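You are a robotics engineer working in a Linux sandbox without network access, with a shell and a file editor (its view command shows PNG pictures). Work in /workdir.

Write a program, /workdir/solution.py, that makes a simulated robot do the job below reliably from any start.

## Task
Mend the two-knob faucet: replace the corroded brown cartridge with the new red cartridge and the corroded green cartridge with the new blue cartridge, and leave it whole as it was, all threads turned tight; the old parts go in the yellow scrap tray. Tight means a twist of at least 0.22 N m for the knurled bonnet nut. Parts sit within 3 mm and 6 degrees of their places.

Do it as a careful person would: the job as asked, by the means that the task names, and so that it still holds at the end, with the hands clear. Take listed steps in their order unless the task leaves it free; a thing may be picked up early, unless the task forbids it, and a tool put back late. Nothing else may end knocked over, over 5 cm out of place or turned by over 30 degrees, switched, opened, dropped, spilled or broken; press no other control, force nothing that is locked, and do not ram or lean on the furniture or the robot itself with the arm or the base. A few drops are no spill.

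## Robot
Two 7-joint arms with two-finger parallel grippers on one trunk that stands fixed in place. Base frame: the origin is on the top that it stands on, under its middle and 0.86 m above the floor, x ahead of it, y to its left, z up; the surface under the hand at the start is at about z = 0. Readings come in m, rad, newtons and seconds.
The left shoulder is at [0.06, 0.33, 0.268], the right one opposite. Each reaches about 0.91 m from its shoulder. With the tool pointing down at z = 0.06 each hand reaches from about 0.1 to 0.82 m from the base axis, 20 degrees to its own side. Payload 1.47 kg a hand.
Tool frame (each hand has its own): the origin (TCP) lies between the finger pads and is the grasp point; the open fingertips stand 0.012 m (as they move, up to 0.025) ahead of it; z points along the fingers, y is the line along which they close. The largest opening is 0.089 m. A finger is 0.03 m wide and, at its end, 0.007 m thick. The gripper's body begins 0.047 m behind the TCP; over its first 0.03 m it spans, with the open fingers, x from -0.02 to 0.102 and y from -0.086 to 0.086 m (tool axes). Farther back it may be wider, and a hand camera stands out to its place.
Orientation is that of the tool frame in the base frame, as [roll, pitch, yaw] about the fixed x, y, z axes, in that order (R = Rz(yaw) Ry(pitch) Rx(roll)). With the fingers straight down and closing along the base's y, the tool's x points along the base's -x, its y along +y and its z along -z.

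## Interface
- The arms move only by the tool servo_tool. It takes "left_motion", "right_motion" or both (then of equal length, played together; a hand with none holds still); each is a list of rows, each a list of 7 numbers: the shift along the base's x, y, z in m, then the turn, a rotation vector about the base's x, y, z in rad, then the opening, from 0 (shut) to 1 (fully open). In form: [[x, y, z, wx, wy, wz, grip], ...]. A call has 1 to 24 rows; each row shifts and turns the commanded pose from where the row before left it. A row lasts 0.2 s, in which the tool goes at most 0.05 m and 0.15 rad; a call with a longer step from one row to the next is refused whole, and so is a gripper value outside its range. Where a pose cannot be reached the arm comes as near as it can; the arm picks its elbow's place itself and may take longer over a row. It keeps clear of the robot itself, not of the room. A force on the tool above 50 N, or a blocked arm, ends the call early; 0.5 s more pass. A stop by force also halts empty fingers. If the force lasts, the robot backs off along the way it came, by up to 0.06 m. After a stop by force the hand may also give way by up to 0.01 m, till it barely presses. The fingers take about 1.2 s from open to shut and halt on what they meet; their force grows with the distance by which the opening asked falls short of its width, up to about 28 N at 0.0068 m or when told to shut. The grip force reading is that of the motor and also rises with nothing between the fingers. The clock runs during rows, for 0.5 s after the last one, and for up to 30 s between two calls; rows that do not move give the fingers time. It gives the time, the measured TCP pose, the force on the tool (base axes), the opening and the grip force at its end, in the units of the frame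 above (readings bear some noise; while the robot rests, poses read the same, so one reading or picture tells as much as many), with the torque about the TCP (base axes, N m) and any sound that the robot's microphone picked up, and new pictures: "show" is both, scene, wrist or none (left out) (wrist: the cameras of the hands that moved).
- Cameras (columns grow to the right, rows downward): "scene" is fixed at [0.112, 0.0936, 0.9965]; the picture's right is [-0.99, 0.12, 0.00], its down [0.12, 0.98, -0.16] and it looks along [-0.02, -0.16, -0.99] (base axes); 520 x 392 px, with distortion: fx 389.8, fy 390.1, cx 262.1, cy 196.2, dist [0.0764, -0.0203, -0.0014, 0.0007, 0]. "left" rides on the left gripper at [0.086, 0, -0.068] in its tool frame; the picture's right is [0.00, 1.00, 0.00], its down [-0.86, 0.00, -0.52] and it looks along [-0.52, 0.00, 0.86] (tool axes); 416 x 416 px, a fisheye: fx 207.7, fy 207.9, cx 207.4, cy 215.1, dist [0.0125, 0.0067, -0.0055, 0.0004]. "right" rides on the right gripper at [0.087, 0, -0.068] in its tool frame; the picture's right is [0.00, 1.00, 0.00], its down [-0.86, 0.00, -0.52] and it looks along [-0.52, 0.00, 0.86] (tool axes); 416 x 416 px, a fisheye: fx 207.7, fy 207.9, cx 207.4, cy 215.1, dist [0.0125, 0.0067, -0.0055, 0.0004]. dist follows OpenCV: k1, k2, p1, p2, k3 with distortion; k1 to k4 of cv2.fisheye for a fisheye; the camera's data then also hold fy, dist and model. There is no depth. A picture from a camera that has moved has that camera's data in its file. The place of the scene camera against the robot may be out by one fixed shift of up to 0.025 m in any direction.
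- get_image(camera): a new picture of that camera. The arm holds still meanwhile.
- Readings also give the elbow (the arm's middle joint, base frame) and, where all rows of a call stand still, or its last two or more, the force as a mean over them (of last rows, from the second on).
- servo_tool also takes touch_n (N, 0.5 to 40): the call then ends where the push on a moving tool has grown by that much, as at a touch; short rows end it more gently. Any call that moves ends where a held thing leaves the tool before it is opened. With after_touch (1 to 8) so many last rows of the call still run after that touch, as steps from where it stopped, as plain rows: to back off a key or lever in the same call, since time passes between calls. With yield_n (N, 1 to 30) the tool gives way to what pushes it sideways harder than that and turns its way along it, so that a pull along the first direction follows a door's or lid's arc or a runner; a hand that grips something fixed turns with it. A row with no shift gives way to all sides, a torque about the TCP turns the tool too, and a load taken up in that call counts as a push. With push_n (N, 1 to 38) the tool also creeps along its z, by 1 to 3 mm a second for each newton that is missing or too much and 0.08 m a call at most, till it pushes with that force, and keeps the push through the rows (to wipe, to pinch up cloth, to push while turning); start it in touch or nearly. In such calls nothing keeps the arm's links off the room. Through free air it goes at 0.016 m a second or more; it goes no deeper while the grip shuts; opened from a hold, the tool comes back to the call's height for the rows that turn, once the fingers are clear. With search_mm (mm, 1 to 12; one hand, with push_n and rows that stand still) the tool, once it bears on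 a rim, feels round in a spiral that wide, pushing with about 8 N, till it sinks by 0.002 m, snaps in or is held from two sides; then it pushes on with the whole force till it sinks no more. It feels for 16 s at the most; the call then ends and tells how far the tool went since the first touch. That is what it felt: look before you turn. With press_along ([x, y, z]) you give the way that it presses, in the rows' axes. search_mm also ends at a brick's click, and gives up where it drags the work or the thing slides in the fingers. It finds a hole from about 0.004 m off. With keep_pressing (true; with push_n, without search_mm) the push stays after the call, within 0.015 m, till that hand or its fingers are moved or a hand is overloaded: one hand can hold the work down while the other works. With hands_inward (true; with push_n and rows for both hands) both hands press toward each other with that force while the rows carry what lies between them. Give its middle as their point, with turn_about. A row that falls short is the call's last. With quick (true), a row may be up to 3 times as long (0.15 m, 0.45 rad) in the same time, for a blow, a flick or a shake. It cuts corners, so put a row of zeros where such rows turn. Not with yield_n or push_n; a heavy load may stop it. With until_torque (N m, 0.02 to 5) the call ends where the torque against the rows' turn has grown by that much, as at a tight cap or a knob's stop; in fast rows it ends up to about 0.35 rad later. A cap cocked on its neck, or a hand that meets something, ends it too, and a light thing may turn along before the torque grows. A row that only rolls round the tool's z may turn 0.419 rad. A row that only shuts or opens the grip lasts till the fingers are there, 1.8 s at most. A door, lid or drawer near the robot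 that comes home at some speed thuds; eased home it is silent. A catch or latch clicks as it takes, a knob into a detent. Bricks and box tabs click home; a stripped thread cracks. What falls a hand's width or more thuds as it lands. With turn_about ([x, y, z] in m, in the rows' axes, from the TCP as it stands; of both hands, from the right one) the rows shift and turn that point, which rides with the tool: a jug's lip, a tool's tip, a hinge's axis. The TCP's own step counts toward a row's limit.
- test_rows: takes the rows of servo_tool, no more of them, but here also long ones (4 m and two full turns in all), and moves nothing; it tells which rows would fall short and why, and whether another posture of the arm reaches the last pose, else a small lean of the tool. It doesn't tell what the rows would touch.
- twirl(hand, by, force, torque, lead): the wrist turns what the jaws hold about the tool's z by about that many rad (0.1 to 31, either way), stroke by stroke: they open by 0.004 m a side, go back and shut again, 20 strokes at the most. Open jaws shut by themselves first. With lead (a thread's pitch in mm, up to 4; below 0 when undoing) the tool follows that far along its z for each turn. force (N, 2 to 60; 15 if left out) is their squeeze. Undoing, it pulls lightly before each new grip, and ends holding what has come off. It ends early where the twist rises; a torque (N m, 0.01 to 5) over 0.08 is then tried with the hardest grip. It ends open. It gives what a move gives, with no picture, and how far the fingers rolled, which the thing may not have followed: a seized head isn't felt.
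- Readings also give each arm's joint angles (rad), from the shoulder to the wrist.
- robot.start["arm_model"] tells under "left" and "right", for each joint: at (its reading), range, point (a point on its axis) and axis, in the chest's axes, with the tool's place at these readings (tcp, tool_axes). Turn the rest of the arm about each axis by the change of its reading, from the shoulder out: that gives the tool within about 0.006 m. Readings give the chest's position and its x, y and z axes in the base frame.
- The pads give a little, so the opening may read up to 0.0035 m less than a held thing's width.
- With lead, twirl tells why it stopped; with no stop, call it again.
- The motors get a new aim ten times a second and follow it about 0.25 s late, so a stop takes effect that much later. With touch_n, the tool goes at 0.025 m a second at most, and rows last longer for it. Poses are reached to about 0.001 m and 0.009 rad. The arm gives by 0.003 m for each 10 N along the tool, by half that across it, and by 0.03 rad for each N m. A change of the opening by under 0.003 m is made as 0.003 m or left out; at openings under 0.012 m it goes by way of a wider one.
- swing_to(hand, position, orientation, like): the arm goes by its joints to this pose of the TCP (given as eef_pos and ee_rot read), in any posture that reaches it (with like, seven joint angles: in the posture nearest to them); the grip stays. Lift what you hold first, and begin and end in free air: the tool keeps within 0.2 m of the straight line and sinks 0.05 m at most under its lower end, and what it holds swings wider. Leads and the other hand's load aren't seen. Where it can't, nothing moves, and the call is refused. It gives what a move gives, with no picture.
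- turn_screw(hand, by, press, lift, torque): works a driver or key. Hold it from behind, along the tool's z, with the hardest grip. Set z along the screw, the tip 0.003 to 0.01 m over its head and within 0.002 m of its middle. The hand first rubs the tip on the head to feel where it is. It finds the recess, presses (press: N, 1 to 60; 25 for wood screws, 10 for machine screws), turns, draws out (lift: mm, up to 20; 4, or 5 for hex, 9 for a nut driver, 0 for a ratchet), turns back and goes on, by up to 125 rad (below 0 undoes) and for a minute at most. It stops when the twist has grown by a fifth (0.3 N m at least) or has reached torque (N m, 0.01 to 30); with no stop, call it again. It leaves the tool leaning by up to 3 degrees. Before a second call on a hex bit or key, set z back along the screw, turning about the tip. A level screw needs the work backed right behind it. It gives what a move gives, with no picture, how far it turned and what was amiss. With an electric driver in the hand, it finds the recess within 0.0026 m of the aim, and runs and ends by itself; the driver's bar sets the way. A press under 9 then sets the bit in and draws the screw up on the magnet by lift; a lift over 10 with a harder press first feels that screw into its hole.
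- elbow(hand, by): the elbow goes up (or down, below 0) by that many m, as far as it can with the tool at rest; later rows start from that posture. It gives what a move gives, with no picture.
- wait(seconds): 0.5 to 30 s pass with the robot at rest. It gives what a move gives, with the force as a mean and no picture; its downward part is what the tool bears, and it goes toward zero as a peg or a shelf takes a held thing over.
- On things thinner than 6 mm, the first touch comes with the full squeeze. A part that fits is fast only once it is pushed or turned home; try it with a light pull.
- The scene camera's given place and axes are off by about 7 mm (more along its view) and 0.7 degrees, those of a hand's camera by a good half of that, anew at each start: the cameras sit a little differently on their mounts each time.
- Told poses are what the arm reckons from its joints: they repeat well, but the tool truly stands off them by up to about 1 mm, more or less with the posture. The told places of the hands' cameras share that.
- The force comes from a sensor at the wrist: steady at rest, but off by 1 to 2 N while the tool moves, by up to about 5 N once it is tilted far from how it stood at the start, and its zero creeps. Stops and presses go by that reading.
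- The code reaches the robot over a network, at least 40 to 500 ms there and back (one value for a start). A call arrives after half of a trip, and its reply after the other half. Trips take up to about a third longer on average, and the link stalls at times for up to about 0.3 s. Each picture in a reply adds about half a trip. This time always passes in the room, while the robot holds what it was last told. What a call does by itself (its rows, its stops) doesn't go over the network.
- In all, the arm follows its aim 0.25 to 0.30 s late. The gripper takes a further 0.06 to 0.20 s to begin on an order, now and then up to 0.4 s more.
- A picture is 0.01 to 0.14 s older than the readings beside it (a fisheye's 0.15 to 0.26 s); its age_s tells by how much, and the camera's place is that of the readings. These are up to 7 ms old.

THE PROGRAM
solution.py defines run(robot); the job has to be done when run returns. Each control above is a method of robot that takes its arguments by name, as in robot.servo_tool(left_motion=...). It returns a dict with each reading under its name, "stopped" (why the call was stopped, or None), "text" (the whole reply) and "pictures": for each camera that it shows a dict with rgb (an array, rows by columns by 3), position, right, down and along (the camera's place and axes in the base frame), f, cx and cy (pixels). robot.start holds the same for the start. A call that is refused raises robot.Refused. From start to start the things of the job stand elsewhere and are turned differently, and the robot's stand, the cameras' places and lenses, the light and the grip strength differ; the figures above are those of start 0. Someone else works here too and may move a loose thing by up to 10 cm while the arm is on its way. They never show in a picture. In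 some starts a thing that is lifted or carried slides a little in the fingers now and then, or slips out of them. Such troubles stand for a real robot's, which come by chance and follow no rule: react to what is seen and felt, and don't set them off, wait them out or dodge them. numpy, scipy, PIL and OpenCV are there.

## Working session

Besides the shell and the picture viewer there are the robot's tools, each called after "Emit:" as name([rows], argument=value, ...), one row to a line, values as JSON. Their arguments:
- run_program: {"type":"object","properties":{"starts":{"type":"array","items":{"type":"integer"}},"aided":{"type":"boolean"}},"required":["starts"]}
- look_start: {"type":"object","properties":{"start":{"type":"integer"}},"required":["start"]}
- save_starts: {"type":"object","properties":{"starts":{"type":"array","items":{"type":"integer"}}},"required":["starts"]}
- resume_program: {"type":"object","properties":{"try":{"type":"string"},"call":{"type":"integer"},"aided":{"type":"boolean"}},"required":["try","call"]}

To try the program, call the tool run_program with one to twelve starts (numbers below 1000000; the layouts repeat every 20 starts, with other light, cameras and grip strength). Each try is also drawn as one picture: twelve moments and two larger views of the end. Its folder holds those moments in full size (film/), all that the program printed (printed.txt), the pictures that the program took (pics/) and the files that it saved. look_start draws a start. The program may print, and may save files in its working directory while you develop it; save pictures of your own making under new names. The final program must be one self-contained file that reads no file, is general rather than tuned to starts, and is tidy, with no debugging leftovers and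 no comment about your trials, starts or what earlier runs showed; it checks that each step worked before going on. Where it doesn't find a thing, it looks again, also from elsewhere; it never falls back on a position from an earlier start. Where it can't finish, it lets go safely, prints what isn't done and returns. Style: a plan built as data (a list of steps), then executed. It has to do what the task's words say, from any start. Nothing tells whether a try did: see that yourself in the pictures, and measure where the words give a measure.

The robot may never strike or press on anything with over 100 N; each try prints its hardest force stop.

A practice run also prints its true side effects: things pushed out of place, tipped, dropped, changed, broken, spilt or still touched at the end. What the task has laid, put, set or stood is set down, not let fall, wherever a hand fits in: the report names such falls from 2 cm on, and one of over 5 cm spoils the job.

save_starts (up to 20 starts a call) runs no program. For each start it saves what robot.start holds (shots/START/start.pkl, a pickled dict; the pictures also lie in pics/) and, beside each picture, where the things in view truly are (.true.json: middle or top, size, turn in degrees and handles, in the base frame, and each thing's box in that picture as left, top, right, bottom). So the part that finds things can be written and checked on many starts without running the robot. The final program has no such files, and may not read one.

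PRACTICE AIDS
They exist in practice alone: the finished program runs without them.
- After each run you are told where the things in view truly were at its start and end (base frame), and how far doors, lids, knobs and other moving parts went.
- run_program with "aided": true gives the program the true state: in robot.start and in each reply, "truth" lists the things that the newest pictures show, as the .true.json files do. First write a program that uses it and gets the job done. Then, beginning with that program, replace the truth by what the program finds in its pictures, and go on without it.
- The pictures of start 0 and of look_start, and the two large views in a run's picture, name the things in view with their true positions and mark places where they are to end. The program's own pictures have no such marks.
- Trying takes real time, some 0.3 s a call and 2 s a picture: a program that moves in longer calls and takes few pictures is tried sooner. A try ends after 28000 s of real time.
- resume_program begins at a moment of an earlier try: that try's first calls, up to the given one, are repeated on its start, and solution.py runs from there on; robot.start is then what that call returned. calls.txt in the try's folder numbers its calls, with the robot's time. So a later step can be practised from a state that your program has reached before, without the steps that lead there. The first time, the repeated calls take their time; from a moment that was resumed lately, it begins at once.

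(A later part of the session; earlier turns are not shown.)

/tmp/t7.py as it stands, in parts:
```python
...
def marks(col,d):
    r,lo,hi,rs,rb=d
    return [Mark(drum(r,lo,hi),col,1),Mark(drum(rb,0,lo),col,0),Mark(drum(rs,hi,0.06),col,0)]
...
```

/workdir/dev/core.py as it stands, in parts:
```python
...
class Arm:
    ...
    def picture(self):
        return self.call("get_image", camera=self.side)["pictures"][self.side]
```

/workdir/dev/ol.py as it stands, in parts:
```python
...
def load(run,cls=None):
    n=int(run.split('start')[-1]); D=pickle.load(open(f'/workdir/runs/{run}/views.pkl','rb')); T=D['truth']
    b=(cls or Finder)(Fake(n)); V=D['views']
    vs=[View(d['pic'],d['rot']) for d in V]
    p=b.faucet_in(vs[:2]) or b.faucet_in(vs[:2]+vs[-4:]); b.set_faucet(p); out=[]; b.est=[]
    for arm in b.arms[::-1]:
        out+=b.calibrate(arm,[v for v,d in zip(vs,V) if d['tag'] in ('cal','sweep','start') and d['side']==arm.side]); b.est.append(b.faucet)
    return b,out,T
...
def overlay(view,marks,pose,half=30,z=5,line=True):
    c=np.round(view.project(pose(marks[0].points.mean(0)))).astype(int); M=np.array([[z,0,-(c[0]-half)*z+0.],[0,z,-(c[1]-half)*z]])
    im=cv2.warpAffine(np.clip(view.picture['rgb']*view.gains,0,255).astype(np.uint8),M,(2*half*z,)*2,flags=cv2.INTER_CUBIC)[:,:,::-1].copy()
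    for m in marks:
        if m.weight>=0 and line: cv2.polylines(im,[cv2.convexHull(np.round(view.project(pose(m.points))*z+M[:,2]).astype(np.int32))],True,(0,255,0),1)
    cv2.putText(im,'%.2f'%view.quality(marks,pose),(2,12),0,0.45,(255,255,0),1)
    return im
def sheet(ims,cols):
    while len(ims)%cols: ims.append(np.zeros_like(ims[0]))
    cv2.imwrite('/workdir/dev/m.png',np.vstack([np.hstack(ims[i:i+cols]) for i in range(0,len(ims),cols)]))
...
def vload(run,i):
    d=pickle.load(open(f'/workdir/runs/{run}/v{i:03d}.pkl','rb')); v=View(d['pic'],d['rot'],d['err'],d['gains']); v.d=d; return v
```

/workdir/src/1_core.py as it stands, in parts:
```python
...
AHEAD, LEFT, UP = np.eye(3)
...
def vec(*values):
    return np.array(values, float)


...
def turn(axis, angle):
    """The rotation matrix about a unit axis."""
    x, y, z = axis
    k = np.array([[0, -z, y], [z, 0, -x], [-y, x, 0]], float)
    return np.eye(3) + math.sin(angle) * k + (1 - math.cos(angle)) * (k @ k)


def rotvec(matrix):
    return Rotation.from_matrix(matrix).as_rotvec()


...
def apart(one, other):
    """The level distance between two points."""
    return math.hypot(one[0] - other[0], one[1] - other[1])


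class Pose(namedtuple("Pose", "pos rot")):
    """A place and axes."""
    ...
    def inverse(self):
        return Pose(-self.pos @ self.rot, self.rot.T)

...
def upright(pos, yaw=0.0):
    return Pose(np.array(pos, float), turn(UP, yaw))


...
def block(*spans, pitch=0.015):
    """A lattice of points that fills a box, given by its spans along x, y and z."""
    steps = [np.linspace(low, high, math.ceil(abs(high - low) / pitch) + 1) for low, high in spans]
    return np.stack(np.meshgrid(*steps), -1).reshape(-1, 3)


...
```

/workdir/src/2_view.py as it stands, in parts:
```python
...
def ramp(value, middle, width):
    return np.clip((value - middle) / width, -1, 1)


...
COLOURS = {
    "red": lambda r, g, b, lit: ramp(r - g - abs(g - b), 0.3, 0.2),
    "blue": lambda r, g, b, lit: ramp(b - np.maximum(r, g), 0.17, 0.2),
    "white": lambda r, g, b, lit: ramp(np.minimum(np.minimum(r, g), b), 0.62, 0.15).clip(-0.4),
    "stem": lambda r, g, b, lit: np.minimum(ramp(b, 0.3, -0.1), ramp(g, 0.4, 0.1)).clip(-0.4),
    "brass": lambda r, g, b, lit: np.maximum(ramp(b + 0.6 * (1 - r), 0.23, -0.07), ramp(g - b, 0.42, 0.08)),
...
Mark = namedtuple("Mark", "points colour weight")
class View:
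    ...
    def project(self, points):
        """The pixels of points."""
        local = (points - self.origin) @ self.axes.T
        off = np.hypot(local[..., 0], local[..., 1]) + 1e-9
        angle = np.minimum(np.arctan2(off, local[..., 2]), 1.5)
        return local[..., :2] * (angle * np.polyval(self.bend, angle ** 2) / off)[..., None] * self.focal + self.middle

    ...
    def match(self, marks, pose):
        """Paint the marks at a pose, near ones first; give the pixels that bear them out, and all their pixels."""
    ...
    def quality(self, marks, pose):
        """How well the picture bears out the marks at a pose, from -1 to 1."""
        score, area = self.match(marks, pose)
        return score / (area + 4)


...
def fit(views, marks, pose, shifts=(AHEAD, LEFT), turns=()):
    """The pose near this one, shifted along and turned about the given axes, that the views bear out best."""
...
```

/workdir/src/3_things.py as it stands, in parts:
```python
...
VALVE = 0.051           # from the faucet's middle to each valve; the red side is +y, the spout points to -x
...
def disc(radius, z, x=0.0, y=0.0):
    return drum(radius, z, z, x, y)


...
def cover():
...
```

```bash
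cd /workdir && W=230 dev/L 029_start41 | awk '/fit_cover/{c++} c<4' | head -190
```

```text
===== ('scrap', 'green cartridge') calls 614 t 855.5 real 21:55:23
> scrap green cartridge
  > park tray
  > sight_faucet 
     #616 r t861 23 [0.2595 -0.5702 0.2995] j7 -1.58 F [-0.4, 0.5, -0.5] Tz 0.0 g 0.0516 
     #617 l t863 elbow 1 {'hand': 'left', 'by': 0.07510327398511923} [0.3295 0.4405 0.2989] j7 -1.96 F [0.7, -0.4, -0.2] Tz -0.01 g 0.0636 
     #619 l t866 13 [0.3547 0.1357 0.1888] j7 -2.56 F [0.4, -0.3, -0.1] Tz -0.01 g 0.0636 
     view 1 
     #623 l t869 5 [0.3546 0.0156 0.1892] j7 -2.33 F [0.5, -0.4, -0.1] Tz -0.02 g 0.0636 
     view 2 
  < sight_faucet [0.3363 0.0733 -0. ] yaw 0.016 ERR [2.3 0.3] ty -89.0
  > take_hold green cartridge 
     #626 l t872 1 [0.3544 0.0164 0.1894] j7 -2.33 F [0.7, -0.4, -0.1] Tz -0.02 g 0.0308 
     #628 l t873 3 [0.3353 0.0234 0.151] j7 -2.30 F [0.6, -0.3, 0.2] Tz -0.02 g 0.0308 
    > lower_around left green cartridge 
       #629 l t874 1 [0.3354 0.0236 0.1512] j7 -2.30 F [0.6, -0.3, 0.2] Tz -0.01 g 0.0308 
       #630 l t875 1 [0.3376 0.0225 0.1522] j7 -2.30 F [0.4, -0.5, -0.2] Tz -0.02 g 0.0308 
       #631 l t876 1 [0.3374 0.0211 0.1521] j7 -2.30 F [0.4, -0.5, -0.4] Tz -0.02 g 0.0308 
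       #632 l t878 1 {'touch_n': 5} [0.3368 0.022 0.1066] j7 -2.29 F [0.6, -0.6, 0.1] Tz -0.01 g 0.0308 
       #633 l t879 1 [0.3377 0.0219 0.1072] j7 -2.29 F [0.5, -0.5, -0.1] Tz -0.02 g 0.0308 
       #634 l t880 1 [0.3366 0.0219 0.1065] j7 -2.29 F [0.6, -0.6, -0.1] Tz -0.01 g 0.0308 
     #635 l t881 1 [0.3364 0.022 0.1075] j7 -2.29 F [0.2, 0.4, -0.2] Tz -0.01 g 0.0149 
  > draw left 
     #649 l SLIDE 0.034 13 [0.3364 0.022 0.1075] -> [0.3382 0.0252 0.1416] g 0.0149 108:-5/2 109:-7/2 111:-8/3 113:-8/2 118:-5/2 120:-6/1 121:-7/1 124:-8/2 125:-11/2 128:-12/1 131:-11/0 136:-6/0 140:-0/1 142:-0/1
   #651 l t896 11 [0.3549 0.3088 0.1518] j7 -1.96 F [0.5, -0.5, -0.3] Tz -0.01 g 0.0149 
  > confirm left tray
     view 3 HELD green cartridge [0.355 0.309 0.126] tilt 0 ERR [1.1 2. -1.2] tt 0 ty -31.0
  < confirm (True, 'q 0.73', '[0.344 0.281 0.023] tilt 0 ERR [0.4 -0. 0.] tt 0 ty -90.0')
  > set_down left 
     #654 l t898 2 [0.3559 0.3075 0.0914] j7 -1.97 F [0.5, -0.4, -0.3] Tz -0.01 g 0.0149 
     #655 l t900 1 {'touch_n': 2.5} [0.3553 0.307 0.0714] j7 -1.97 F [0.0, -0.5, 1.3] Tz -0.01 g 0.0149 TOUCH 
     #656 l t901 1 [0.3553 0.307 0.0713] j7 -1.97 F [0.5, -0.5, -0.1] Tz -0.01 g 0.0308 
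     #657 l t902 3 [0.3555 0.3073 0.1169] j7 -1.96 F [0.5, -0.5, 0.0] Tz -0.02 g 0.0308 
  > confirm left green cartridge
     view 4 
  < confirm (True, 'q 0.19', '[0.356 0.307 0.046] tilt 0 ERR [0.9 2.2 0.] tt 0 ty -31.0')
===== ('insert', 'blue cartridge') calls 659 t 903.5 real 21:56:20
> insert blue cartridge
  > stand_up blue cartridge
    > park blue cartridge
  > bring blue cartridge 
    > park blue cartridge
    > sight_faucet 
       #661 l t906 10 [0.356 0.133 0.1898] j7 -2.55 F [0.5, -0.5, -0.1] Tz -0.01 g 0.0308 
       view 5 
       #665 l t909 5 [0.3573 0.013 0.1896] j7 -2.33 F [0.4, -0.4, -0.1] Tz -0.02 g 0.0308 
       view 6 
    < sight_faucet [0.3368 0.0739 -0. ] yaw 0.017 ERR [1.8 -0.1] ty -89.0
    > pick blue cartridge 
      > take_up blue cartridge 
         #669 l t912 6 [0.2317 -0.0082 0.1119] j7 -2.08 F [0.5, -0.5, 0.0] Tz -0.02 g 0.0308 
        > confirm left blue cartridge
           view 7 
        < confirm (True, 'q 0.81', '[0.233 -0.005 0.042] tilt 0 ERR [1.5 0.6 0.] tt 0 ty -90.0')
        > lower_around left blue cartridge 
           #672 l t914 1 [0.2342 -0.0057 0.1124] j7 -2.09 F [0.4, -0.6, -0.1] Tz -0.01 g 0.0308 
           #673 l t915 1 [0.2341 -0.0058 0.1124] j7 -2.09 F [0.5, -0.6, -0.2] Tz -0.02 g 0.0308 
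           #674 l t916 1 [0.233 -0.0046 0.112] j7 -2.09 F [0.4, -0.7, -0.2] Tz -0.02 g 0.0308 
           #675 l t919 1 {'touch_n': 5} [0.233 -0.0048 0.0672] j7 -2.05 F [0.3, -0.5, 0.1] Tz -0.01 g 0.0308 
           #676 l t920 1 [0.2332 -0.0049 0.0675] j7 -2.03 F [0.4, -0.6, 0.1] Tz -0.01 g 0.0308 
           #677 l t920 1 [0.2334 -0.0059 0.0673] j7 -2.04 F [0.4, -0.6, 0.2] Tz -0.01 g 0.0308 
         #678 l t922 1 [0.2335 -0.0054 0.0674] j7 -2.05 F [0.4, -0.4, 0.1] Tz -0.01 g 0.0149 
         #679 l t923 3 [0.2333 -0.0057 0.0872] j7 -2.07 F [0.5, -0.6, -0.3] Tz -0.02 g 0.0149 
     #681 l t925 5 [0.3379 0.0234 0.1469] j7 -2.31 F [0.3, -0.5, -0.2] Tz -0.02 g 0.0149 
   view 8 HELD blue cartridge [0.338 0.023 0.122] tilt 0 ERR [1.5 0.8 -0.2] tt 1 ty -89.0
   FAUCET [0.3368 0.0739 -0. ] yaw 0.017 ERR [1.8 -0.1] ty -89.0
  > feel_in left 
     #684 l t928 1 {'touch_n': 2.5} [0.3372 0.0233 0.1282] j7 -2.31 F [0.6, -1.4, -4.8] Tz -0.04 g 0.0149 TOUCH 
   #700 l SLIDE -0.0233 22 [0.3372 0.0233 0.1282] -> [0.3381 0.0237 0.107] g 0.0149 128:0/3 128:6/4 128:7/2 128:12/2 126:11/1 124:12/1 124:17/3 123:21/2 121:20/1 117:18/0 116:20/1 114:20/1 112:20/1 108:20/1 107:23/2 107:-4/1
   #701 l t943 1 [0.3386 0.0237 0.107] j7 -2.31 F [0.4, -0.5, 0.3] Tz -0.02 g 0.0308 
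   #702 l t945 3 [0.3389 0.0229 0.1549] j7 -2.32 F [0.4, -0.4, -0.2] Tz -0.02 g 0.0308 
  > press blue cartridge 
     #703 l t946 1 [0.339 0.0232 0.1538] j7 -2.32 F [0.4, -0.5, -0.1] Tz -0.02 g 0.0 
     #705 l t947 3 [0.3384 0.0222 0.1685] j7 -2.32 F [0.4, -0.5, -0.1] Tz -0.02 g 0.0 
     #706 l t948 1 [0.3377 0.0228 0.1657] j7 -2.32 F [0.4, -0.5, 0.1] Tz -0.02 g 0.0 
     #707 l t950 1 {'touch_n': 3} [0.3381 0.0229 0.1363] j7 -2.31 F [0.3, -0.4, 0.7] Tz -0.02 g 0.0 TOUCH 
     #714 l SLIDE -0.02 25 [0.3381 0.0229 0.1363] -> [0.3379 0.0228 0.1363] g 0.0 136:5/1 136:11/5 136:12/1 136:18/4 136:20/2 136:26/4 136:1/0
     #715 l t958 1 [0.3371 0.0235 0.1764] j7 -2.32 F [0.6, -0.4, 0.2] Tz -0.03 g 0.0 
  < press (0.0005, False)
===== ('screw_on', 'blue nut') calls 715 t 957.5 real 21:57:39
> screw_on blue nut
  > take_off blue nut
    > park blue nut
  > bring blue nut 
    > park blue nut
    > sight_faucet 
       #717 l t959 5 [0.3547 0.1349 0.1897] j7 -2.55 F [0.4, -0.7, -0.1] Tz -0.02 g 0.0 
       view 9 
       #721 l t962 5 [0.357 0.0138 0.1906] j7 -2.33 F [0.4, -0.5, 0.0] Tz -0.02 g 0.0 
       view 10 
    < sight_faucet [0.3372 0.0739 -0. ] yaw 0.018 ERR [2.2 -0.1] ty -89.0
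    > pick blue nut 
      > take_up blue nut 
         #725 l t968 17 [0.2597 0.5695 0.2996] j7 -2.21 F [0.5, -0.7, -0.1] Tz -0.02 g 0.0 
         #726 r t969 elbow 1 {'hand': 'right', 'by': 0.19546851317257885} [0.2599 -0.5697 0.3002] j7 -2.12 F [-0.2, 0.2, -0.4] Tz 0.01 g 0.0516 ['right hand out of reach, approached as far as the arm can: row 1']
         #728 r t975 23 [0.2278 0.247 0.0832] j7 -1.02 F [-0.1, 0.3, -0.3] Tz 0.02 g 0.0516 
        > confirm right blue nut
           view 11 
        < confirm (True, 'q 0.78', '[0.233 0.244 0.021] tilt 0 ERR [2. 0.7 -0.5] tt 0 ty 23.0')
        > lower_around right blue nut 
           #731 r t977 1 [0.2325 0.2451 0.0835] j7 -1.03 F [-0.1, 0.2, -0.5] Tz 0.02 g 0.0516 
           #732 r t978 1 [0.2324 0.2439 0.0833] j7 -1.03 F [-0.6, 0.4, -0.6] Tz 0.02 g 0.0516 
           #733 r t978 1 [0.2329 0.2436 0.0843] j7 -1.03 F [-0.3, 0.3, -0.3] Tz 0.01 g 0.0516 
           #734 r t981 1 {'touch_n': 5} [0.2328 0.2435 0.0397] j7 -1.06 F [-0.3, 0.6, -0.2] Tz 0.01 g 0.0516 
           #735 r t982 1 [0.2326 0.2432 0.0395] j7 -1.06 F [-0.1, 0.3, -0.7] Tz 0.01 g 0.0516 
           #736 r t982 1 [0.2338 0.2442 0.0382] j7 -1.06 F [-0.2, 0.3, -0.4] Tz 0.02 g 0.0516 
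         #737 r t984 1 [0.2336 0.2442 0.0391] j7 -1.06 F [0.8, -1.1, 2.0] Tz 0.04 g 0.0372 
         #738 r t985 3 [0.2329 0.2445 0.0584] j7 -1.05 F [-0.3, 0.3, -0.8] Tz 0.01 g 0.0372 
     #740 r t988 10 [0.3385 0.0235 0.1539] j7 -1.22 F [-0.1, 0.4, -1.1] Tz 0.01 g 0.0372 
   #741 r t989 4 [0.3386 0.0234 0.1541] j7 -2.69 F [-0.1, 0.0, -0.9] Tz 0.02 g 0.0372 
   #742 r t990 1 [0.3382 0.0235 0.154] j7 -2.69 F [-0.2, 0.5, -0.7] Tz 0.01 g 0.0372 
   view 12 HELD blue nut [0.338 0.023 0.135] tilt 0 ERR [1.5 1.5 -0.6] tt 0 ty 108.0
   FAUCET [0.3372 0.0739 -0. ] yaw 0.018 ERR [2.2 -0.1] ty -89.0
  > feel_in right 
     #745 r t992 1 [0.3377 0.0226 0.1547] j7 -2.72 F [0.0, 0.2, -0.8] Tz 0.01 g 0.0372 
     #746 r t995 2 {'touch_n': 2.5} [0.3381 0.0231 0.1053] j7 -2.84 F [-0.2, 0.9, -1.0] Tz 0.01 g 0.0372 TOUCH 
     #747 r t1001 3 {'push_n': 8, 'search_mm': 3} [0.337 0.0238 0.0963] j7 -2.86 F [0.0, 0.6, 0.5] Tz 0.01 g 0.0369 it sank and bears again, or is held from two sides ['the right tool went since the first touch: [-0.0016, 0.0005, 
   #748 r t1005 13 {'until_torque': 0.15, 'push_n': 3} [0.3358 0.0244 0.0941] j7 1.76 F [-5.4, -0.8, 2.4] Tz 0.03 g 0.0369 
  > regrip right blue nut 
     #749 r t1006 1 [0.3358 0.0244 0.0941] j7 1.77 F [-0.5, 0.2, -0.2] Tz 0.01 g 0.052 
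     #750 r t1007 1 [0.3394 0.0226 0.093] j7 1.76 F [-0.5, 0.2, -0.6] Tz 0.02 g 0.052 
     #751 r t1010 12 [0.3391 0.0221 0.0923] j7 -2.20 F [-0.4, 0.3, -0.5] Tz 0.02 g 0.052 
     #752 r t1011 1 [0.3392 0.023 0.0934] j7 -2.19 F [-0.3, 0.3, -0.4] Tz 0.01 g 0.052 
     #753 r t1012 1 [0.338 0.023 0.0943] j7 -2.19 F [-0.4, 0.3, -0.6] Tz 0.01 g 0.052 
     #754 r t1013 1 [0.3372 0.0227 0.0944] j7 -2.18 F [-0.7, -0.2, 0.2] Tz 0.02 g 0.0364 
   #755 r t1017 13 {'until_torque': 0.15, 'push_n': 3} [0.3366 0.024 0.0925] j7 2.46 F [-3.7, 0.6, 1.8] Tz 0.04 g 0.036 
  > regrip right blue nut 
     #756 r t1018 1 [0.3366 0.024 0.0925] j7 2.46 F [-0.5, 0.3, -0.3] Tz 0.01 g 0.052 
     #757 r t1019 1 [0.3392 0.0221 0.0913] j7 2.46 F [-0.7, 0.4, -0.4] Tz 0.01 g 0.052 
     #758 r t1022 13 [0.3388 0.0221 0.091] j7 -2.16 F [-0.2, 0.7, -0.5] Tz 0.02 g 0.052 
     #759 r t1023 1 [0.3387 0.0225 0.0918] j7 -2.15 F [-0.4, 0.2, -0.4] Tz 0.02 g 0.052 
     #760 r t1024 1 [0.3374 0.0227 0.093] j7 -2.15 F [-0.5, 0.2, -0.3] Tz 0.02 g 0.052 
     #761 r t1025 1 [0.3374 0.0225 0.0929] j7 -2.15 F [-0.5, 0.0, 0.1] Tz 0.01 g 0.0369 
   #762 r t1030 13 {'until_torque': 0.15, 'push_n': 3} [0.3361 0.0234 0.0911] j7 2.50 F [-6.2, -0.1, 2.9] Tz 0.04 g 0.036 
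  > regrip right blue nut 
     #763 r t1031 1 [0.336 0.0234 0.0911] j7 2.50 F [-0.4, 0.5, -0.1] Tz 0.01 g 0.052 
     #764 r t1032 1 [0.34 0.0224 0.09 ] j7 2.49 F [-0.5, 0.4, -0.4] Tz 0.01 g 0.052 
     #765 r t1035 13 [0.3393 0.0225 0.0907] j7 -2.15 F [-0.1, 0.5, -1.1] Tz 0.01 g 0.052 
     #766 r t1036 1 [0.3391 0.0221 0.0902] j7 -2.15 F [-0.3, 0.2, -0.3] Tz 0.02 g 0.052 
     #767 r t1037 1 [0.3382 0.023 0.0916] j7 -2.15 F [-0.1, 0.2, -0.3] Tz 0.01 g 0.052 
     #768 r t1038 1 [0.3381 0.0228 0.0916] j7 -2.15 F [-0.4, -0.2, 0.2] Tz 0.01 g 0.0372 
   #769 r t1042 13 {'until_torque': 0.15, 'push_n': 3} [0.3372 0.0229 0.0902] j7 0.71 F [-0.9, 0.0, 0.0] Tz -0.22 g 0.0356 the torque grew by the amount asked 
  > tighten right blue nut
    > regrip right blue nut 
       #770 r t1044 1 [0.3372 0.0229 0.0902] j7 0.71 F [-0.4, 0.2, -0.2] Tz 0.01 g 0.052 
       #771 r t1044 1 [0.3381 0.0231 0.09 ] j7 0.71 F [-0.2, 0.5, -0.2] Tz 0.01 g 0.052 
       #772 r t1047 9 [0.3387 0.0222 0.0901] j7 -2.27 F [-0.2, 0.4, -0.4] Tz 0.02 g 0.052 
       #773 r t1048 1 [0.338 0.0231 0.0899] j7 -2.26 F [-0.3, 0.2, -0.2] Tz 0.01 g 0.052 
       #774 r t1050 1 [0.338 0.0231 0.0899] j7 -2.26 F [-0.2, 0.6, 0.1] Tz 0.02 g 0.0376 
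     #775 r t1050 1 [0.338 0.0231 0.0898] j7 -2.22 F [0.8, 0.4, -0.3] Tz 0.26 g 0.0376 
     #776 r t1051 1 [0.338 0.023 0.0898] j7 -2.17 F [0.2, 0.1, -0.2] Tz 0.31 g 0.0376 
     #777 r t1052 1 [0.338 0.0229 0.0898] j7 -2.13 F [-0.1, -0.2, -0.2] Tz 0.29 g 0.0376 
     #778 r t1053 1 [0.3379 0.0228 0.0897] j7 -2.09 F [-0.3, -2.4, 0.8] Tz 0.33 g 0.0376 
     #779 r t1054 1 [0.3375 0.0229 0.0897] j7 -2.05 F [-1.2, -3.0, 0.7] Tz 0.34 g 0.0376 
     #780 r t1054 1 [0.3374 0.0231 0.0893] j7 -2.00 F [-2.7, -1.1, 0.4] Tz 0.25 g 0.0372 
     #781 r t1055 1 [0.3375 0.0229 0.0892] j7 -1.96 F [-1.0, -0.4, -0.3] Tz 0.23 g 0.0369 
     #782 r t1056 1 [0.3364 0.0234 0.0895] j7 -1.90 F [-1.8, 0.5, -0.4] Tz 0.17 g 0.0364 
     #783 r t1057 1 [0.3361 0.0237 0.0895] j7 -1.86 F [-3.1, 0.9, -0.3] Tz 0.2 g 0.036 
     #784 r t1058 1 [0.3362 0.0238 0.0894] j7 -1.83 F [-5.1, -1.6, 0.7] Tz 0.41 g 0.0356 
     #785 r t1059 1 [0.3355 0.0239 0.0892] j7 -1.79 F [-2.4, 1.9, -0.5] Tz 0.82 g 0.036 
  < tighten 0.82
   #786 r t1060 1 [0.3373 0.0238 0.0901] j7 -1.77 F [-0.4, 0.3, -0.5] Tz 0.02 g 0.052 
   #787 r t1061 3 [0.3381 0.0234 0.15 ] j7 -1.57 F [-0.4, 0.0, -0.4] Tz 0.01 g 0.052 
===== ('fit_cover', 'cover') calls 787 t 1061.1 real 22:00:29
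> fit_cover cover
  > take_off cover
    > park cover
  > bring cover 
    > park cover
    > sight_faucet 
       #789 r t1065 17 [0.2595 -0.5694 0.2997] j7 -1.60 F [-0.3, 0.4, -0.1] Tz 0.02 g 0.052 
       #791 l t1069 14 [0.3553 0.1337 0.1888] j7 -2.51 F [0.4, -0.5, 0.0] Tz -0.02 g 0.0 
       view 13 
       #795 l t1072 5 [0.3578 0.0138 0.1892] j7 -2.33 F [0.2, -0.4, 0.0] Tz -0.02 g 0.0 
       view 14 
    < sight_faucet [0.3373 0.074 -0. ] yaw 0.004 ERR [2.3 0.] ty -90.0
    > pick cover 
      > take_up cover 
         #799 l t1078 14 [0.312 -0.2491 0.1354] j7 -0.39 F [0.5, -0.5, 0.2] Tz -0.01 g 0.0452 
        > confirm left cover
           view 15 
        < confirm (False, 'q -0.43', '[0.312 -0.226 0.052] tilt 0 ERR [2. -1.1 0.] tt 0 ty -180.0')
        > locate cover
           #803 l t1084 23 [0.2593 0.5702 0.2989] j7 -1.79 F [0.4, -0.7, -0.2] Tz -0.02 g 0.0452 
           #804 r t1086 elbow 1 {'hand': 'right', 'by': 0.18819664993023089} [0.2603 -0.5692 0.2998] j7 -2.12 F [-0.3, 0.5, -0.4] Tz 0.01 g 0.052 ['right hand out of reach, approached as far as the arm can: row 1']
           #806 r t1088 11 [0.3627 -0.2578 0.2396] j7 -1.01 F [-0.2, 0.5, -0.4] Tz 0.02 g 0.052 
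           view 16 
           #810 r t1092 9 [0.3629 -0.2582 0.2395] j7 -1.71 F [-0.4, 0.5, -0.6] Tz 0.01 g 0.052 
           view 17 
           #814 r t1099 24 [0.3631 -0.2581 0.24 ] j7 1.23 F [-0.2, 0.4, -0.6] Tz 0.01 g 0.052 
```

```bash
cd /workdir && W=200 dev/L 029_start41 fit_cover | grep -E "confirm|locate|ranked|view" | head -30; cat > /tmp/t.py <<'EOF'
exec(open('/workdir/dev/ol.py').read())
ims=[]
for i in (15,16,17,18):
    v=vload('029_start41',i); p=Pose(*v.d['parts']['cover'][1]); k=cover()
    im=np.clip(v.picture['rgb']*v.gains,0,255).astype(np.uint8)[:,:,::-1]; im=cv2.resize(im,None,fx=1.5,fy=1.5)
    for m in k.marks:
        cv2.polylines(im,[cv2.convexHull(np.round(v.project(p(m.points))*1.5).astype(np.int32))],True,(0,255,0),1)
        print(i,m.colour,v.match([m],p))
    ims.append(im)
sheet(ims,2)
EOF
python3 /tmp/t.py
```

```text
       view 13 
       view 14 
        > confirm left cover
           view 15 
        < confirm (False, 'q -0.43', '[0.312 -0.226 0.052] tilt 0 ERR [2. -1.1 0.] tt 0 ty -180.0')
        > locate cover
           view 16 
           view 17 
           view 18 
          > ranked cover 
          < ranked [('0.74', '[0.31 -0.224 0.052] tilt 0 ERR [0.5 0.9 0.] tt 0 ty -180.0'), ('0.71', '[0.311 -0.292 0.052] tilt 0 ERR [ 0.9 -67.2 0.] ttilt 0 tyaw -180.0'), ('0.62', '[0.301 0.015 0.06
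        < locate [0.31 -0.224 0.052] tilt 0 ERR [0.5 0.9 0.] tt 0 ty -180.0
        > confirm right cover
           view 19 
        < confirm (False, 'q -0.46', '[0.31 -0.224 0.052] tilt 0 ERR [0.5 0.9 0.] tt 0 ty -180.0')
        > locate cover
           view 20 
           view 21 
           view 22 
          > ranked cover 
          < ranked [('0.76', '[0.31 -0.224 0.052] tilt 0 ERR [0.5 0.7 0.] tt 0 ty -180.0'), ('0.73', '[0.311 -0.292 0.052] tilt 0 ERR [ 0.8 -67.3 0.] ttilt 0 tyaw -180.0'), ('0.66', '[0.3 0.013 0.064]
        < locate [0.31 -0.224 0.052] tilt 0 ERR [0.5 0.7 0.] tt 0 ty -180.0
        > confirm right cover
           view 23 
        < confirm (False, 'q -0.45', '[0.31 -0.224 0.052] tilt 0 ERR [0.5 0.7 0.] tt 0 ty -180.0')
        > locate cover
           view 24 
           view 25 
           view 26 
          > ranked cover 
15 dark (-184.02920532226562, 276.967041015625)
15 dark (-25.911605834960938, 287.24139404296875)
15 red (-29.066017150878906, 29.066017150878906)
15 blue (-30.08816146850586, 30.08816146850586)
16 dark (108.19837951660156, 113.43313598632812)
16 dark (88.45783233642578, 96.19623565673828)
16 red (-3.6298556327819824, 7.352029800415039)
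16 blue (-6.380407333374023, 6.380407333374023)
17 dark (110.09422302246094, 113.96483612060547)
17 dark (96.448486328125, 126.8499984741211)
17 red (-4.3521246910095215, 4.512782573699951)
17 blue (-4.938422203063965, 4.938422203063965)
18 dark (80.78074645996094, 115.2136001586914)
18 dark (9.944664001464844, 97.69741821289062)
18 red (-10.93149185180664, 10.93149185180664)
18 blue (-9.583904266357422, 9.583904266357422)
```

View /workdir/dev/m.png

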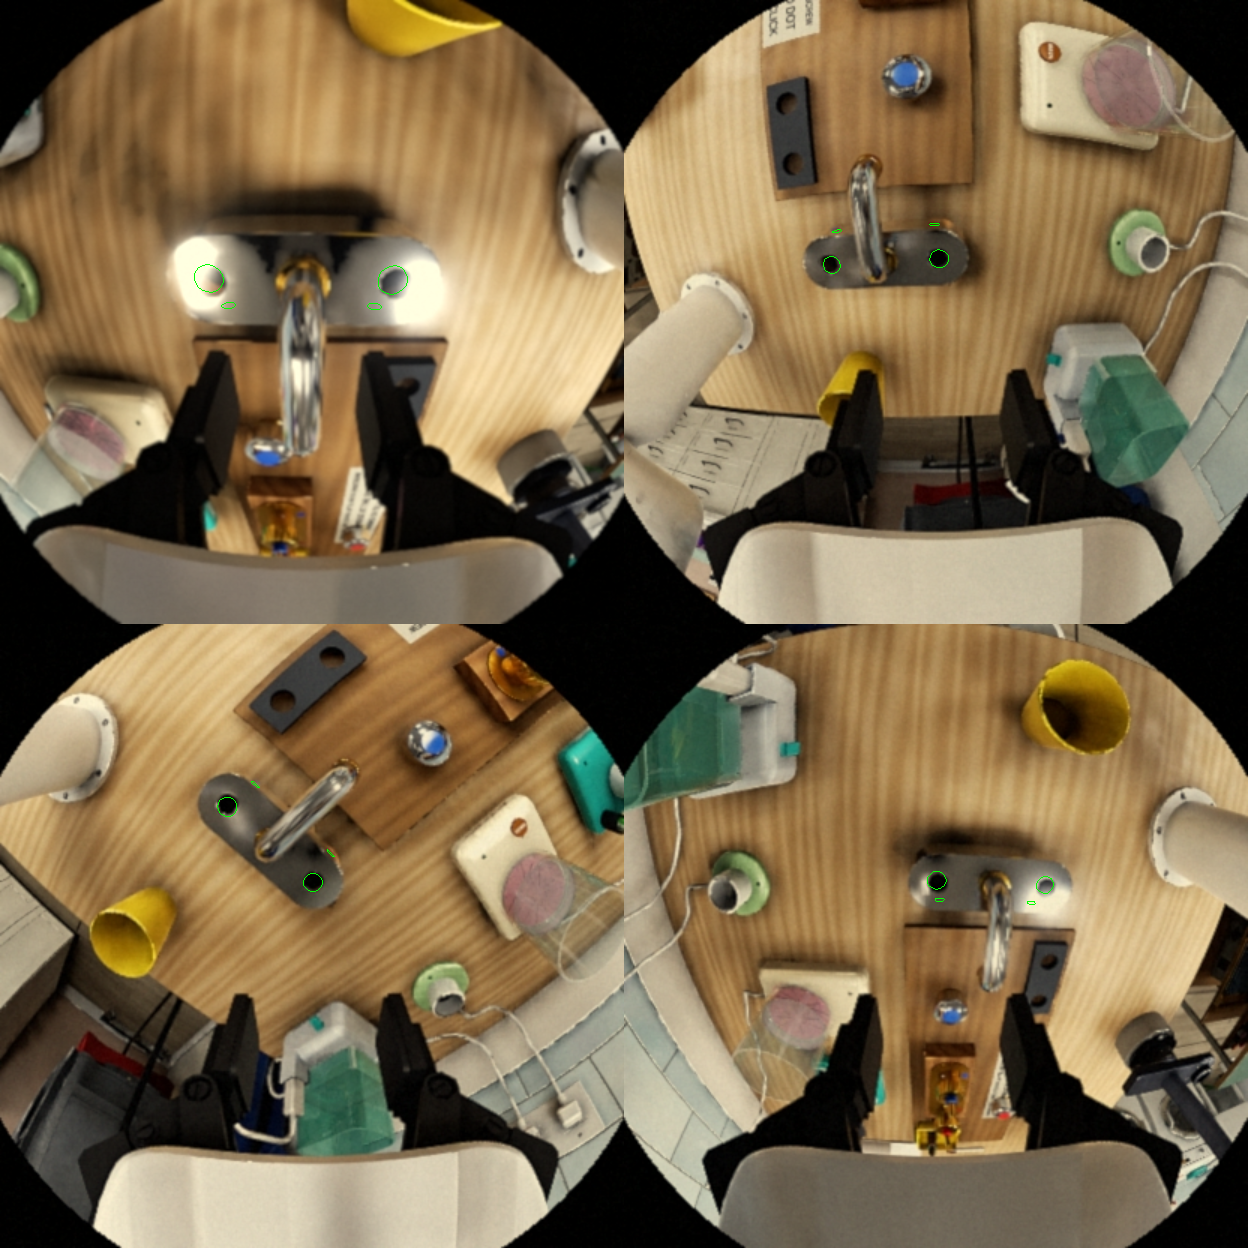

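```bash
cd /workdir && cat > /tmp/t.py <<'EOF'
exec(open('/workdir/dev/ol.py').read())
# collect views with the cover on the bench, near and with its true pose
out=[]
for run in sorted(os.listdir('/workdir/runs')):
    if run[:3] not in('023','024','025','029'): continue
    for f in sorted(glob.glob(f'/workdir/runs/{run}/v*.pkl')):
        d=pickle.load(open(f,'rb'))
        t=[t for t in d['truth'] or [] if t['name']=='chrome spout cover']
        if not t or t[0]['centre'][2]>0.07 or t[0].get('tilt',0)>2: continue
        rot=turn(UP,math.radians(t[0]['yaw']+90)); p=Pose(vec(*t[0]['centre'])-rot@vec(-0.034,0,0.052),rot)
        if apart(p.pos,d['pos'])<0.04: out.append((run,int(f[-7:-4]),tuple(p)))
pickle.dump(out,open('/tmp/cov.pkl','wb')); print(len(out))
ims=[]
plate=block((-0.024,0.024),(-0.038,0.038),(0.045,0.045)); spout=block((-0.085,-0.03),(-0.008,0.008),(0.085,0.097))
M={'old':cover().marks,'new':cover().marks[:2]+[Mark(plate,'white',0.2),Mark(spout,'white',0.3)],'spout':[Mark(spout,'white',1)],'plate':[Mark(plate,'white',1)]}
for run,i,p in out:
    v=vload(run,i); p=Pose(*p); fl=p@upright((0,0,0),math.pi)
    if run[:3]=='029' and i>24: continue
    print(run,i,'z%.2f'%v.d['pos'][2],' '.join('%s %.2f/%.2f'%(k,v.quality(m,p),v.quality(m,fl)) for k,m in M.items()))
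    if len(ims)<24 and run[:3]>='025': ims.append(overlay(v,[Mark(plate,'white',1)]+M['new'],p,half=110,z=1))
sheet(ims,6)
EOF
python3 /tmp/t.py
```

```text
45
025_start40 53 z0.14 old 0.26/0.31 new 0.31/0.01 spout 0.55/-0.37 plate 0.16/0.16
025_start40 91 z0.14 old 0.25/0.29 new 0.33/0.02 spout 0.63/-0.36 plate 0.18/0.18
025_start41 42 z0.14 old 0.68/0.58 new 0.59/0.43 spout 0.52/-0.40 plate 0.51/0.51
025_start42 40 z0.14 old 0.86/0.75 new 0.52/0.35 spout 0.48/-0.40 plate 0.26/0.26
025_start43 40 z0.14 old -0.25/-0.22 new 0.35/0.05 spout 0.75/-0.28 plate 0.49/0.49
025_start49 44 z0.14 old 0.14/0.07 new 0.47/0.31 spout 0.52/-0.37 plate 0.58/0.58
025_start49 78 z0.14 old 0.12/0.04 new 0.50/0.30 spout 0.59/-0.36 plate 0.60/0.60
025_start52 44 z0.14 old 0.41/0.30 new 0.54/0.39 spout 0.56/-0.28 plate 0.57/0.57
025_start52 75 z0.14 old 0.41/0.31 new 0.52/0.35 spout 0.54/-0.35 plate 0.51/0.51
025_start56 42 z0.13 old 0.26/0.21 new 0.42/0.30 spout 0.41/-0.28 plate 0.46/0.46
025_start57 40 z0.14 old 0.66/0.69 new 0.41/0.19 spout 0.33/-0.19 plate 0.21/0.21
025_start57 71 z0.14 old 0.44/0.35 new 0.49/0.37 spout 0.48/-0.25 plate 0.48/0.48
025_start58 40 z0.14 old 0.47/0.53 new 0.43/0.08 spout 0.77/-0.36 plate 0.20/0.20
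025_start58 71 z0.14 old 0.52/0.58 new 0.43/0.08 spout 0.75/-0.36 plate 0.17/0.17
025_start59 40 z0.15 old 0.69/0.52 new 0.55/0.43 spout 0.42/-0.40 plate 0.53/0.53
025_start59 71 z0.15 old 0.89/0.68 new 0.61/0.51 spout 0.44/-0.39 plate 0.58/0.58
029_start41 15 z0.14 old -0.39/-0.36 new 0.26/-0.05 spout 0.82/-0.30 plate 0.37/0.37
029_start41 19 z0.14 old -0.48/-0.47 new 0.12/-0.14 spout 0.60/-0.35 plate 0.25/0.25
029_start41 23 z0.14 old -0.48/-0.46 new 0.15/-0.11 spout 0.64/-0.33 plate 0.29/0.29
```

View /workdir/dev/m.png

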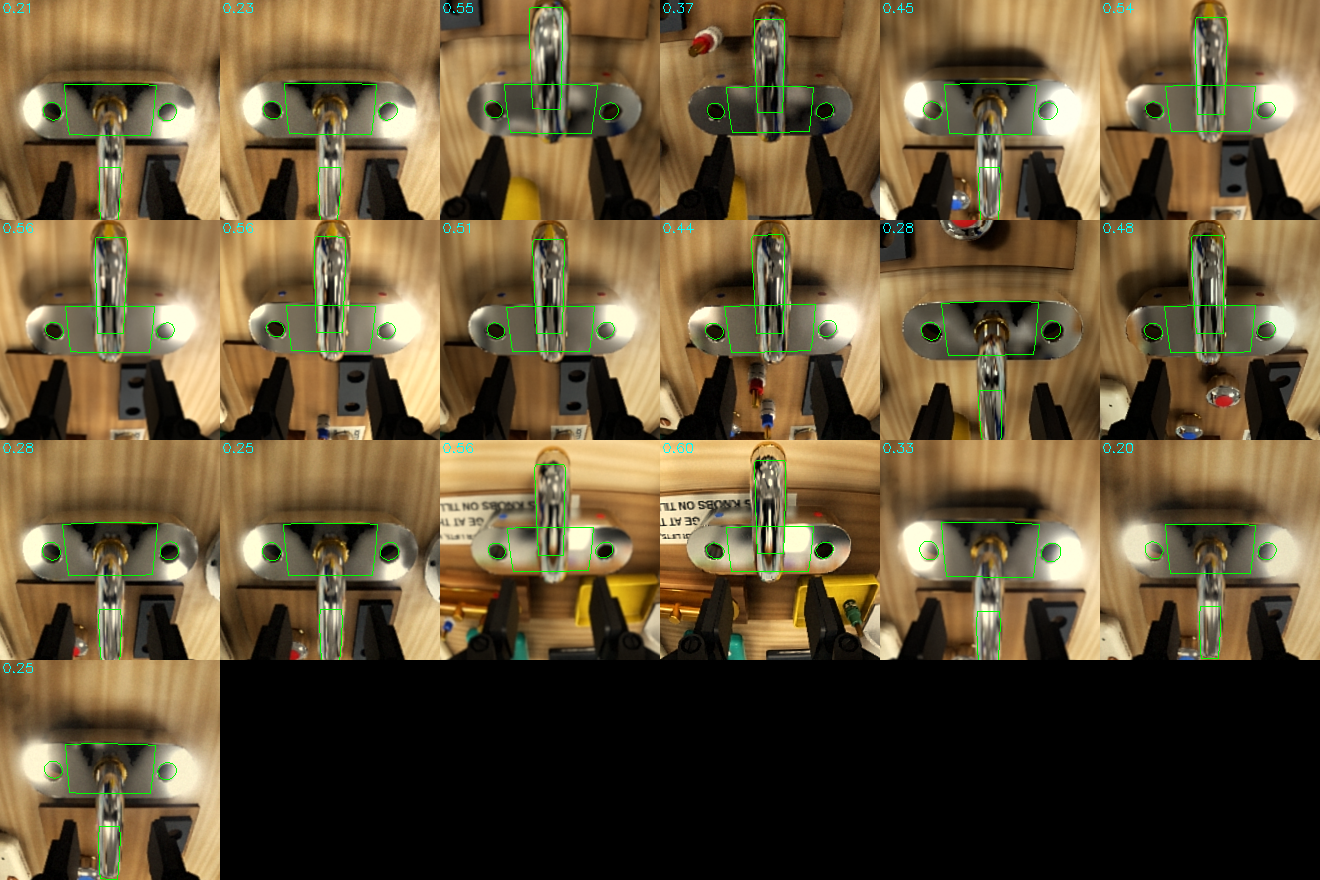

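```bash
cd /workdir && cat > /tmp/t.py <<'EOF'
exec(open('/workdir/dev/ol.py').read())
out=pickle.load(open('/tmp/cov.pkl','rb'))
COLOURS['hole']=lambda r,g,b,lit: ramp(lit,0.55,-0.25).clip(-0.2)
COLOURS['metal']=lambda r,g,b,lit: ramp(b+0.6*(1-r),0.62,0.1).clip(-0.5)
plate=block((-0.024,0.024),(-0.038,0.038),(0.045,0.045)); spout=block((-0.085,-0.03),(-0.008,0.008),(0.085,0.097))
holes=lambda c:[Mark(disc(0.0085, 0.045, 0, side * VALVE), c, 1) for side in (1, -1)]
M={'old':cover().marks,'a':holes('hole')+[Mark(spout,'white',0.2)],'b':holes('hole')+[Mark(plate,'white',0.05),Mark(spout,'white',0.15)],
 'c':holes('hole')+[Mark(spout,'metal',0.2)],'d':holes('hole')+[Mark(spout,'metal',0.15),Mark(plate,'metal',0.03)]}
for run,i,p in out:
    if run[:3]=='029' and i>24: continue
    v=vload(run,i); p=Pose(*p); s=''
    for k,m in M.items():
        f=fit([v],m,p@upright((0.001,-0.001,0),0.01),turns=[UP]); e=p.inverse()@f
        s+=' | %s %5.2f/%5.2f %4.1f %4.1f %4.1f'%(k,v.quality(m,f),v.quality(m,p@upright((0,0,0),math.pi)),e.pos[0]*1e3,e.pos[1]*1e3,math.degrees(rotvec(e.rot)[2]))
    print(run[-2:],'%3d'%i,s)
EOF
python3 /tmp/t.py
```

```text
40  53  | old  0.29/ 0.31 -0.3  0.6  0.7 | a  0.41/-0.05 -0.3  0.4  0.6 | b  0.34/ 0.03 -0.5  0.4  0.5 | c  0.48/-0.05 -0.4  0.4  0.5 | d  0.46/ 0.05 -0.5  0.4  0.4
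40  91  | old  0.29/ 0.29 -0.5  0.7  0.6 | a  0.45/-0.04 -0.2  0.6  0.6 | b  0.37/ 0.05 -0.6  0.5  0.3 | c  0.51/-0.04 -0.4  0.6  0.4 | d  0.49/ 0.07 -0.6  0.6  0.4
41  42  | old  0.85/ 0.58  1.1  2.1  0.4 | a  0.51/ 0.07  1.3  2.8  0.2 | b  0.49/ 0.21  0.9  2.7  0.1 | c  0.59/ 0.04  1.3  2.7  0.0 | d  0.58/ 0.21  1.3  2.7  0.0
42  40  | old  0.89/ 0.75  0.8 -0.2  0.1 | a  0.50/-0.06  2.5 -12.5 -10.5 | b  0.46/ 0.04  2.5 -12.5 -10.5 | c  0.66/-0.09  5.4 -13.8 -10.9 | d  0.64/ 0.07  3.1 -12.9 -10.4
43  40  | old -0.20/-0.22  1.0  0.4  0.9 | a  0.31/-0.12  1.8  0.5  0.8 | b  0.33/ 0.02  1.4  0.4  0.6 | c  0.33/-0.12  1.8  0.4  0.8 | d  0.35/-0.00  1.6  0.4  0.8
49  44  | old  0.28/ 0.07  1.2 -1.8 -0.2 | a  0.44/-0.00  2.0 -2.1 -0.8 | b  0.43/ 0.17  1.7 -1.9 -0.6 | c  0.56/-0.02  1.9 -2.1 -0.7 | d  0.55/ 0.16  1.8 -2.0 -0.6
49  78  | old  0.27/ 0.04  1.4 -1.6 -0.2 | a  0.48/ 0.01  2.3 -2.0 -0.7 | b  0.46/ 0.18  2.0 -1.8 -0.5 | c  0.58/-0.01  2.3 -2.0 -0.7 | d  0.57/ 0.17  2.0 -1.9 -0.6
52  44  | old  0.44/ 0.30  0.6  0.5 -0.1 | a  0.49/ 0.15  1.4  0.1 -0.5 | b  0.48/ 0.28  0.8  0.4 -0.3 | c  0.60/ 0.16  1.3  0.1 -0.5 | d  0.60/ 0.31  1.2  0.2 -0.5
52  75  | old  0.46/ 0.31  1.1 -0.1 -0.2 | a  0.44/ 0.08  1.8 -0.4 -0.8 | b  0.43/ 0.21  1.7 -0.4 -0.7 | c  0.57/ 0.06  1.8 -0.4 -0.7 | d  0.57/ 0.23  1.7 -0.4 -0.7
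56  42  | old  0.48/ 0.21  2.2  0.8 -0.7 | a  0.44/ 0.08  2.6  0.7 -1.2 | b  0.42/ 0.20  2.4  0.8 -1.1 | c  0.56/ 0.13  2.7  0.8 -1.2 | d  0.56/ 0.27  2.5  0.7 -1.2
57  40  | old  0.80/ 0.69 -2.0 -1.2 -0.4 | a  0.18/-0.08 -2.8 -2.0 -1.2 | b  0.18/-0.00 -2.9 -1.7 -1.1 | c  0.28/-0.06 -0.1  0.6  2.0 | d  0.30/ 0.02 -2.6 -0.6  0.5
57  71  | old  0.66/ 0.35  1.9 -1.2 -0.4 | a  0.47/ 0.11  3.3 -1.1 -0.2 | b  0.45/ 0.23  3.0 -1.0 -0.1 | c  0.58/ 0.10  3.3 -1.0 -0.3 | d  0.58/ 0.25  3.0 -1.0 -0.3
58  40  | old  0.69/ 0.53 -2.5 -0.0 -0.1 | a  0.56/-0.04 -2.4 -0.0 -0.3 | b  0.47/ 0.04 -2.5 -0.0 -0.2 | c  0.60/-0.05 -2.5 -0.0 -0.3 | d  0.57/ 0.06 -2.5 -0.0 -0.2
58  71  | old  0.67/ 0.58 -2.0  0.0 -0.2 | a  0.50/-0.06 -1.9  0.1 -0.4 | b  0.41/ 0.03 -2.0  0.1 -0.3 | c  0.55/-0.06 -1.9  0.1 -0.3 | d  0.52/ 0.04 -1.9  0.1 -0.3
59  40  | old  0.87/ 0.52  1.6  1.1 -0.3 | a  0.51/ 0.18  1.8  1.3 -0.6 | b  0.52/ 0.30  1.7  1.3 -0.6 | c  0.66/ 0.15  1.7  1.3 -0.6 | d  0.64/ 0.27  1.7  1.3 -0.6
59  71  | old  0.95/ 0.68  0.3 -1.1  0.3 | a  0.45/ 0.19  1.1 -1.0 -0.5 | b  0.49/ 0.32 -7.6  1.9  6.9 | c  0.58/ 0.16  1.1 -1.1 -0.4 | d  0.58/ 0.29 -7.6  3.3  6.2
41  15  | old -0.36/-0.36 -0.8  0.7  0.6 | a  0.28/-0.16  1.2  0.6 -0.3 | b  0.26/-0.04  0.0  0.6 -0.1 | c  0.31/-0.14  1.4  0.5 -0.5 | d  0.31/-0.04  0.6  0.6 -0.4
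41  19  | old -0.43/-0.47 -1.9  0.3  0.8 | a  0.16/-0.21  0.5  0.1 -0.4 | b  0.16/-0.10 -0.9  0.1 -0.3 | c  0.22/-0.19  0.9 -0.1 -0.9 | d  0.24/-0.08 -0.6  0.0 -0.5
41  23  | old -0.42/-0.46 -2.0  0.4  0.8 | a  0.18/-0.19  0.5 -0.1 -1.3 | b  0.18/-0.08 -0.3  0.2 -0.8 | c  0.25/-0.17  0.5 -0.1 -1.3 | d  0.27/-0.07 -0.1  0.1 -1.0
```

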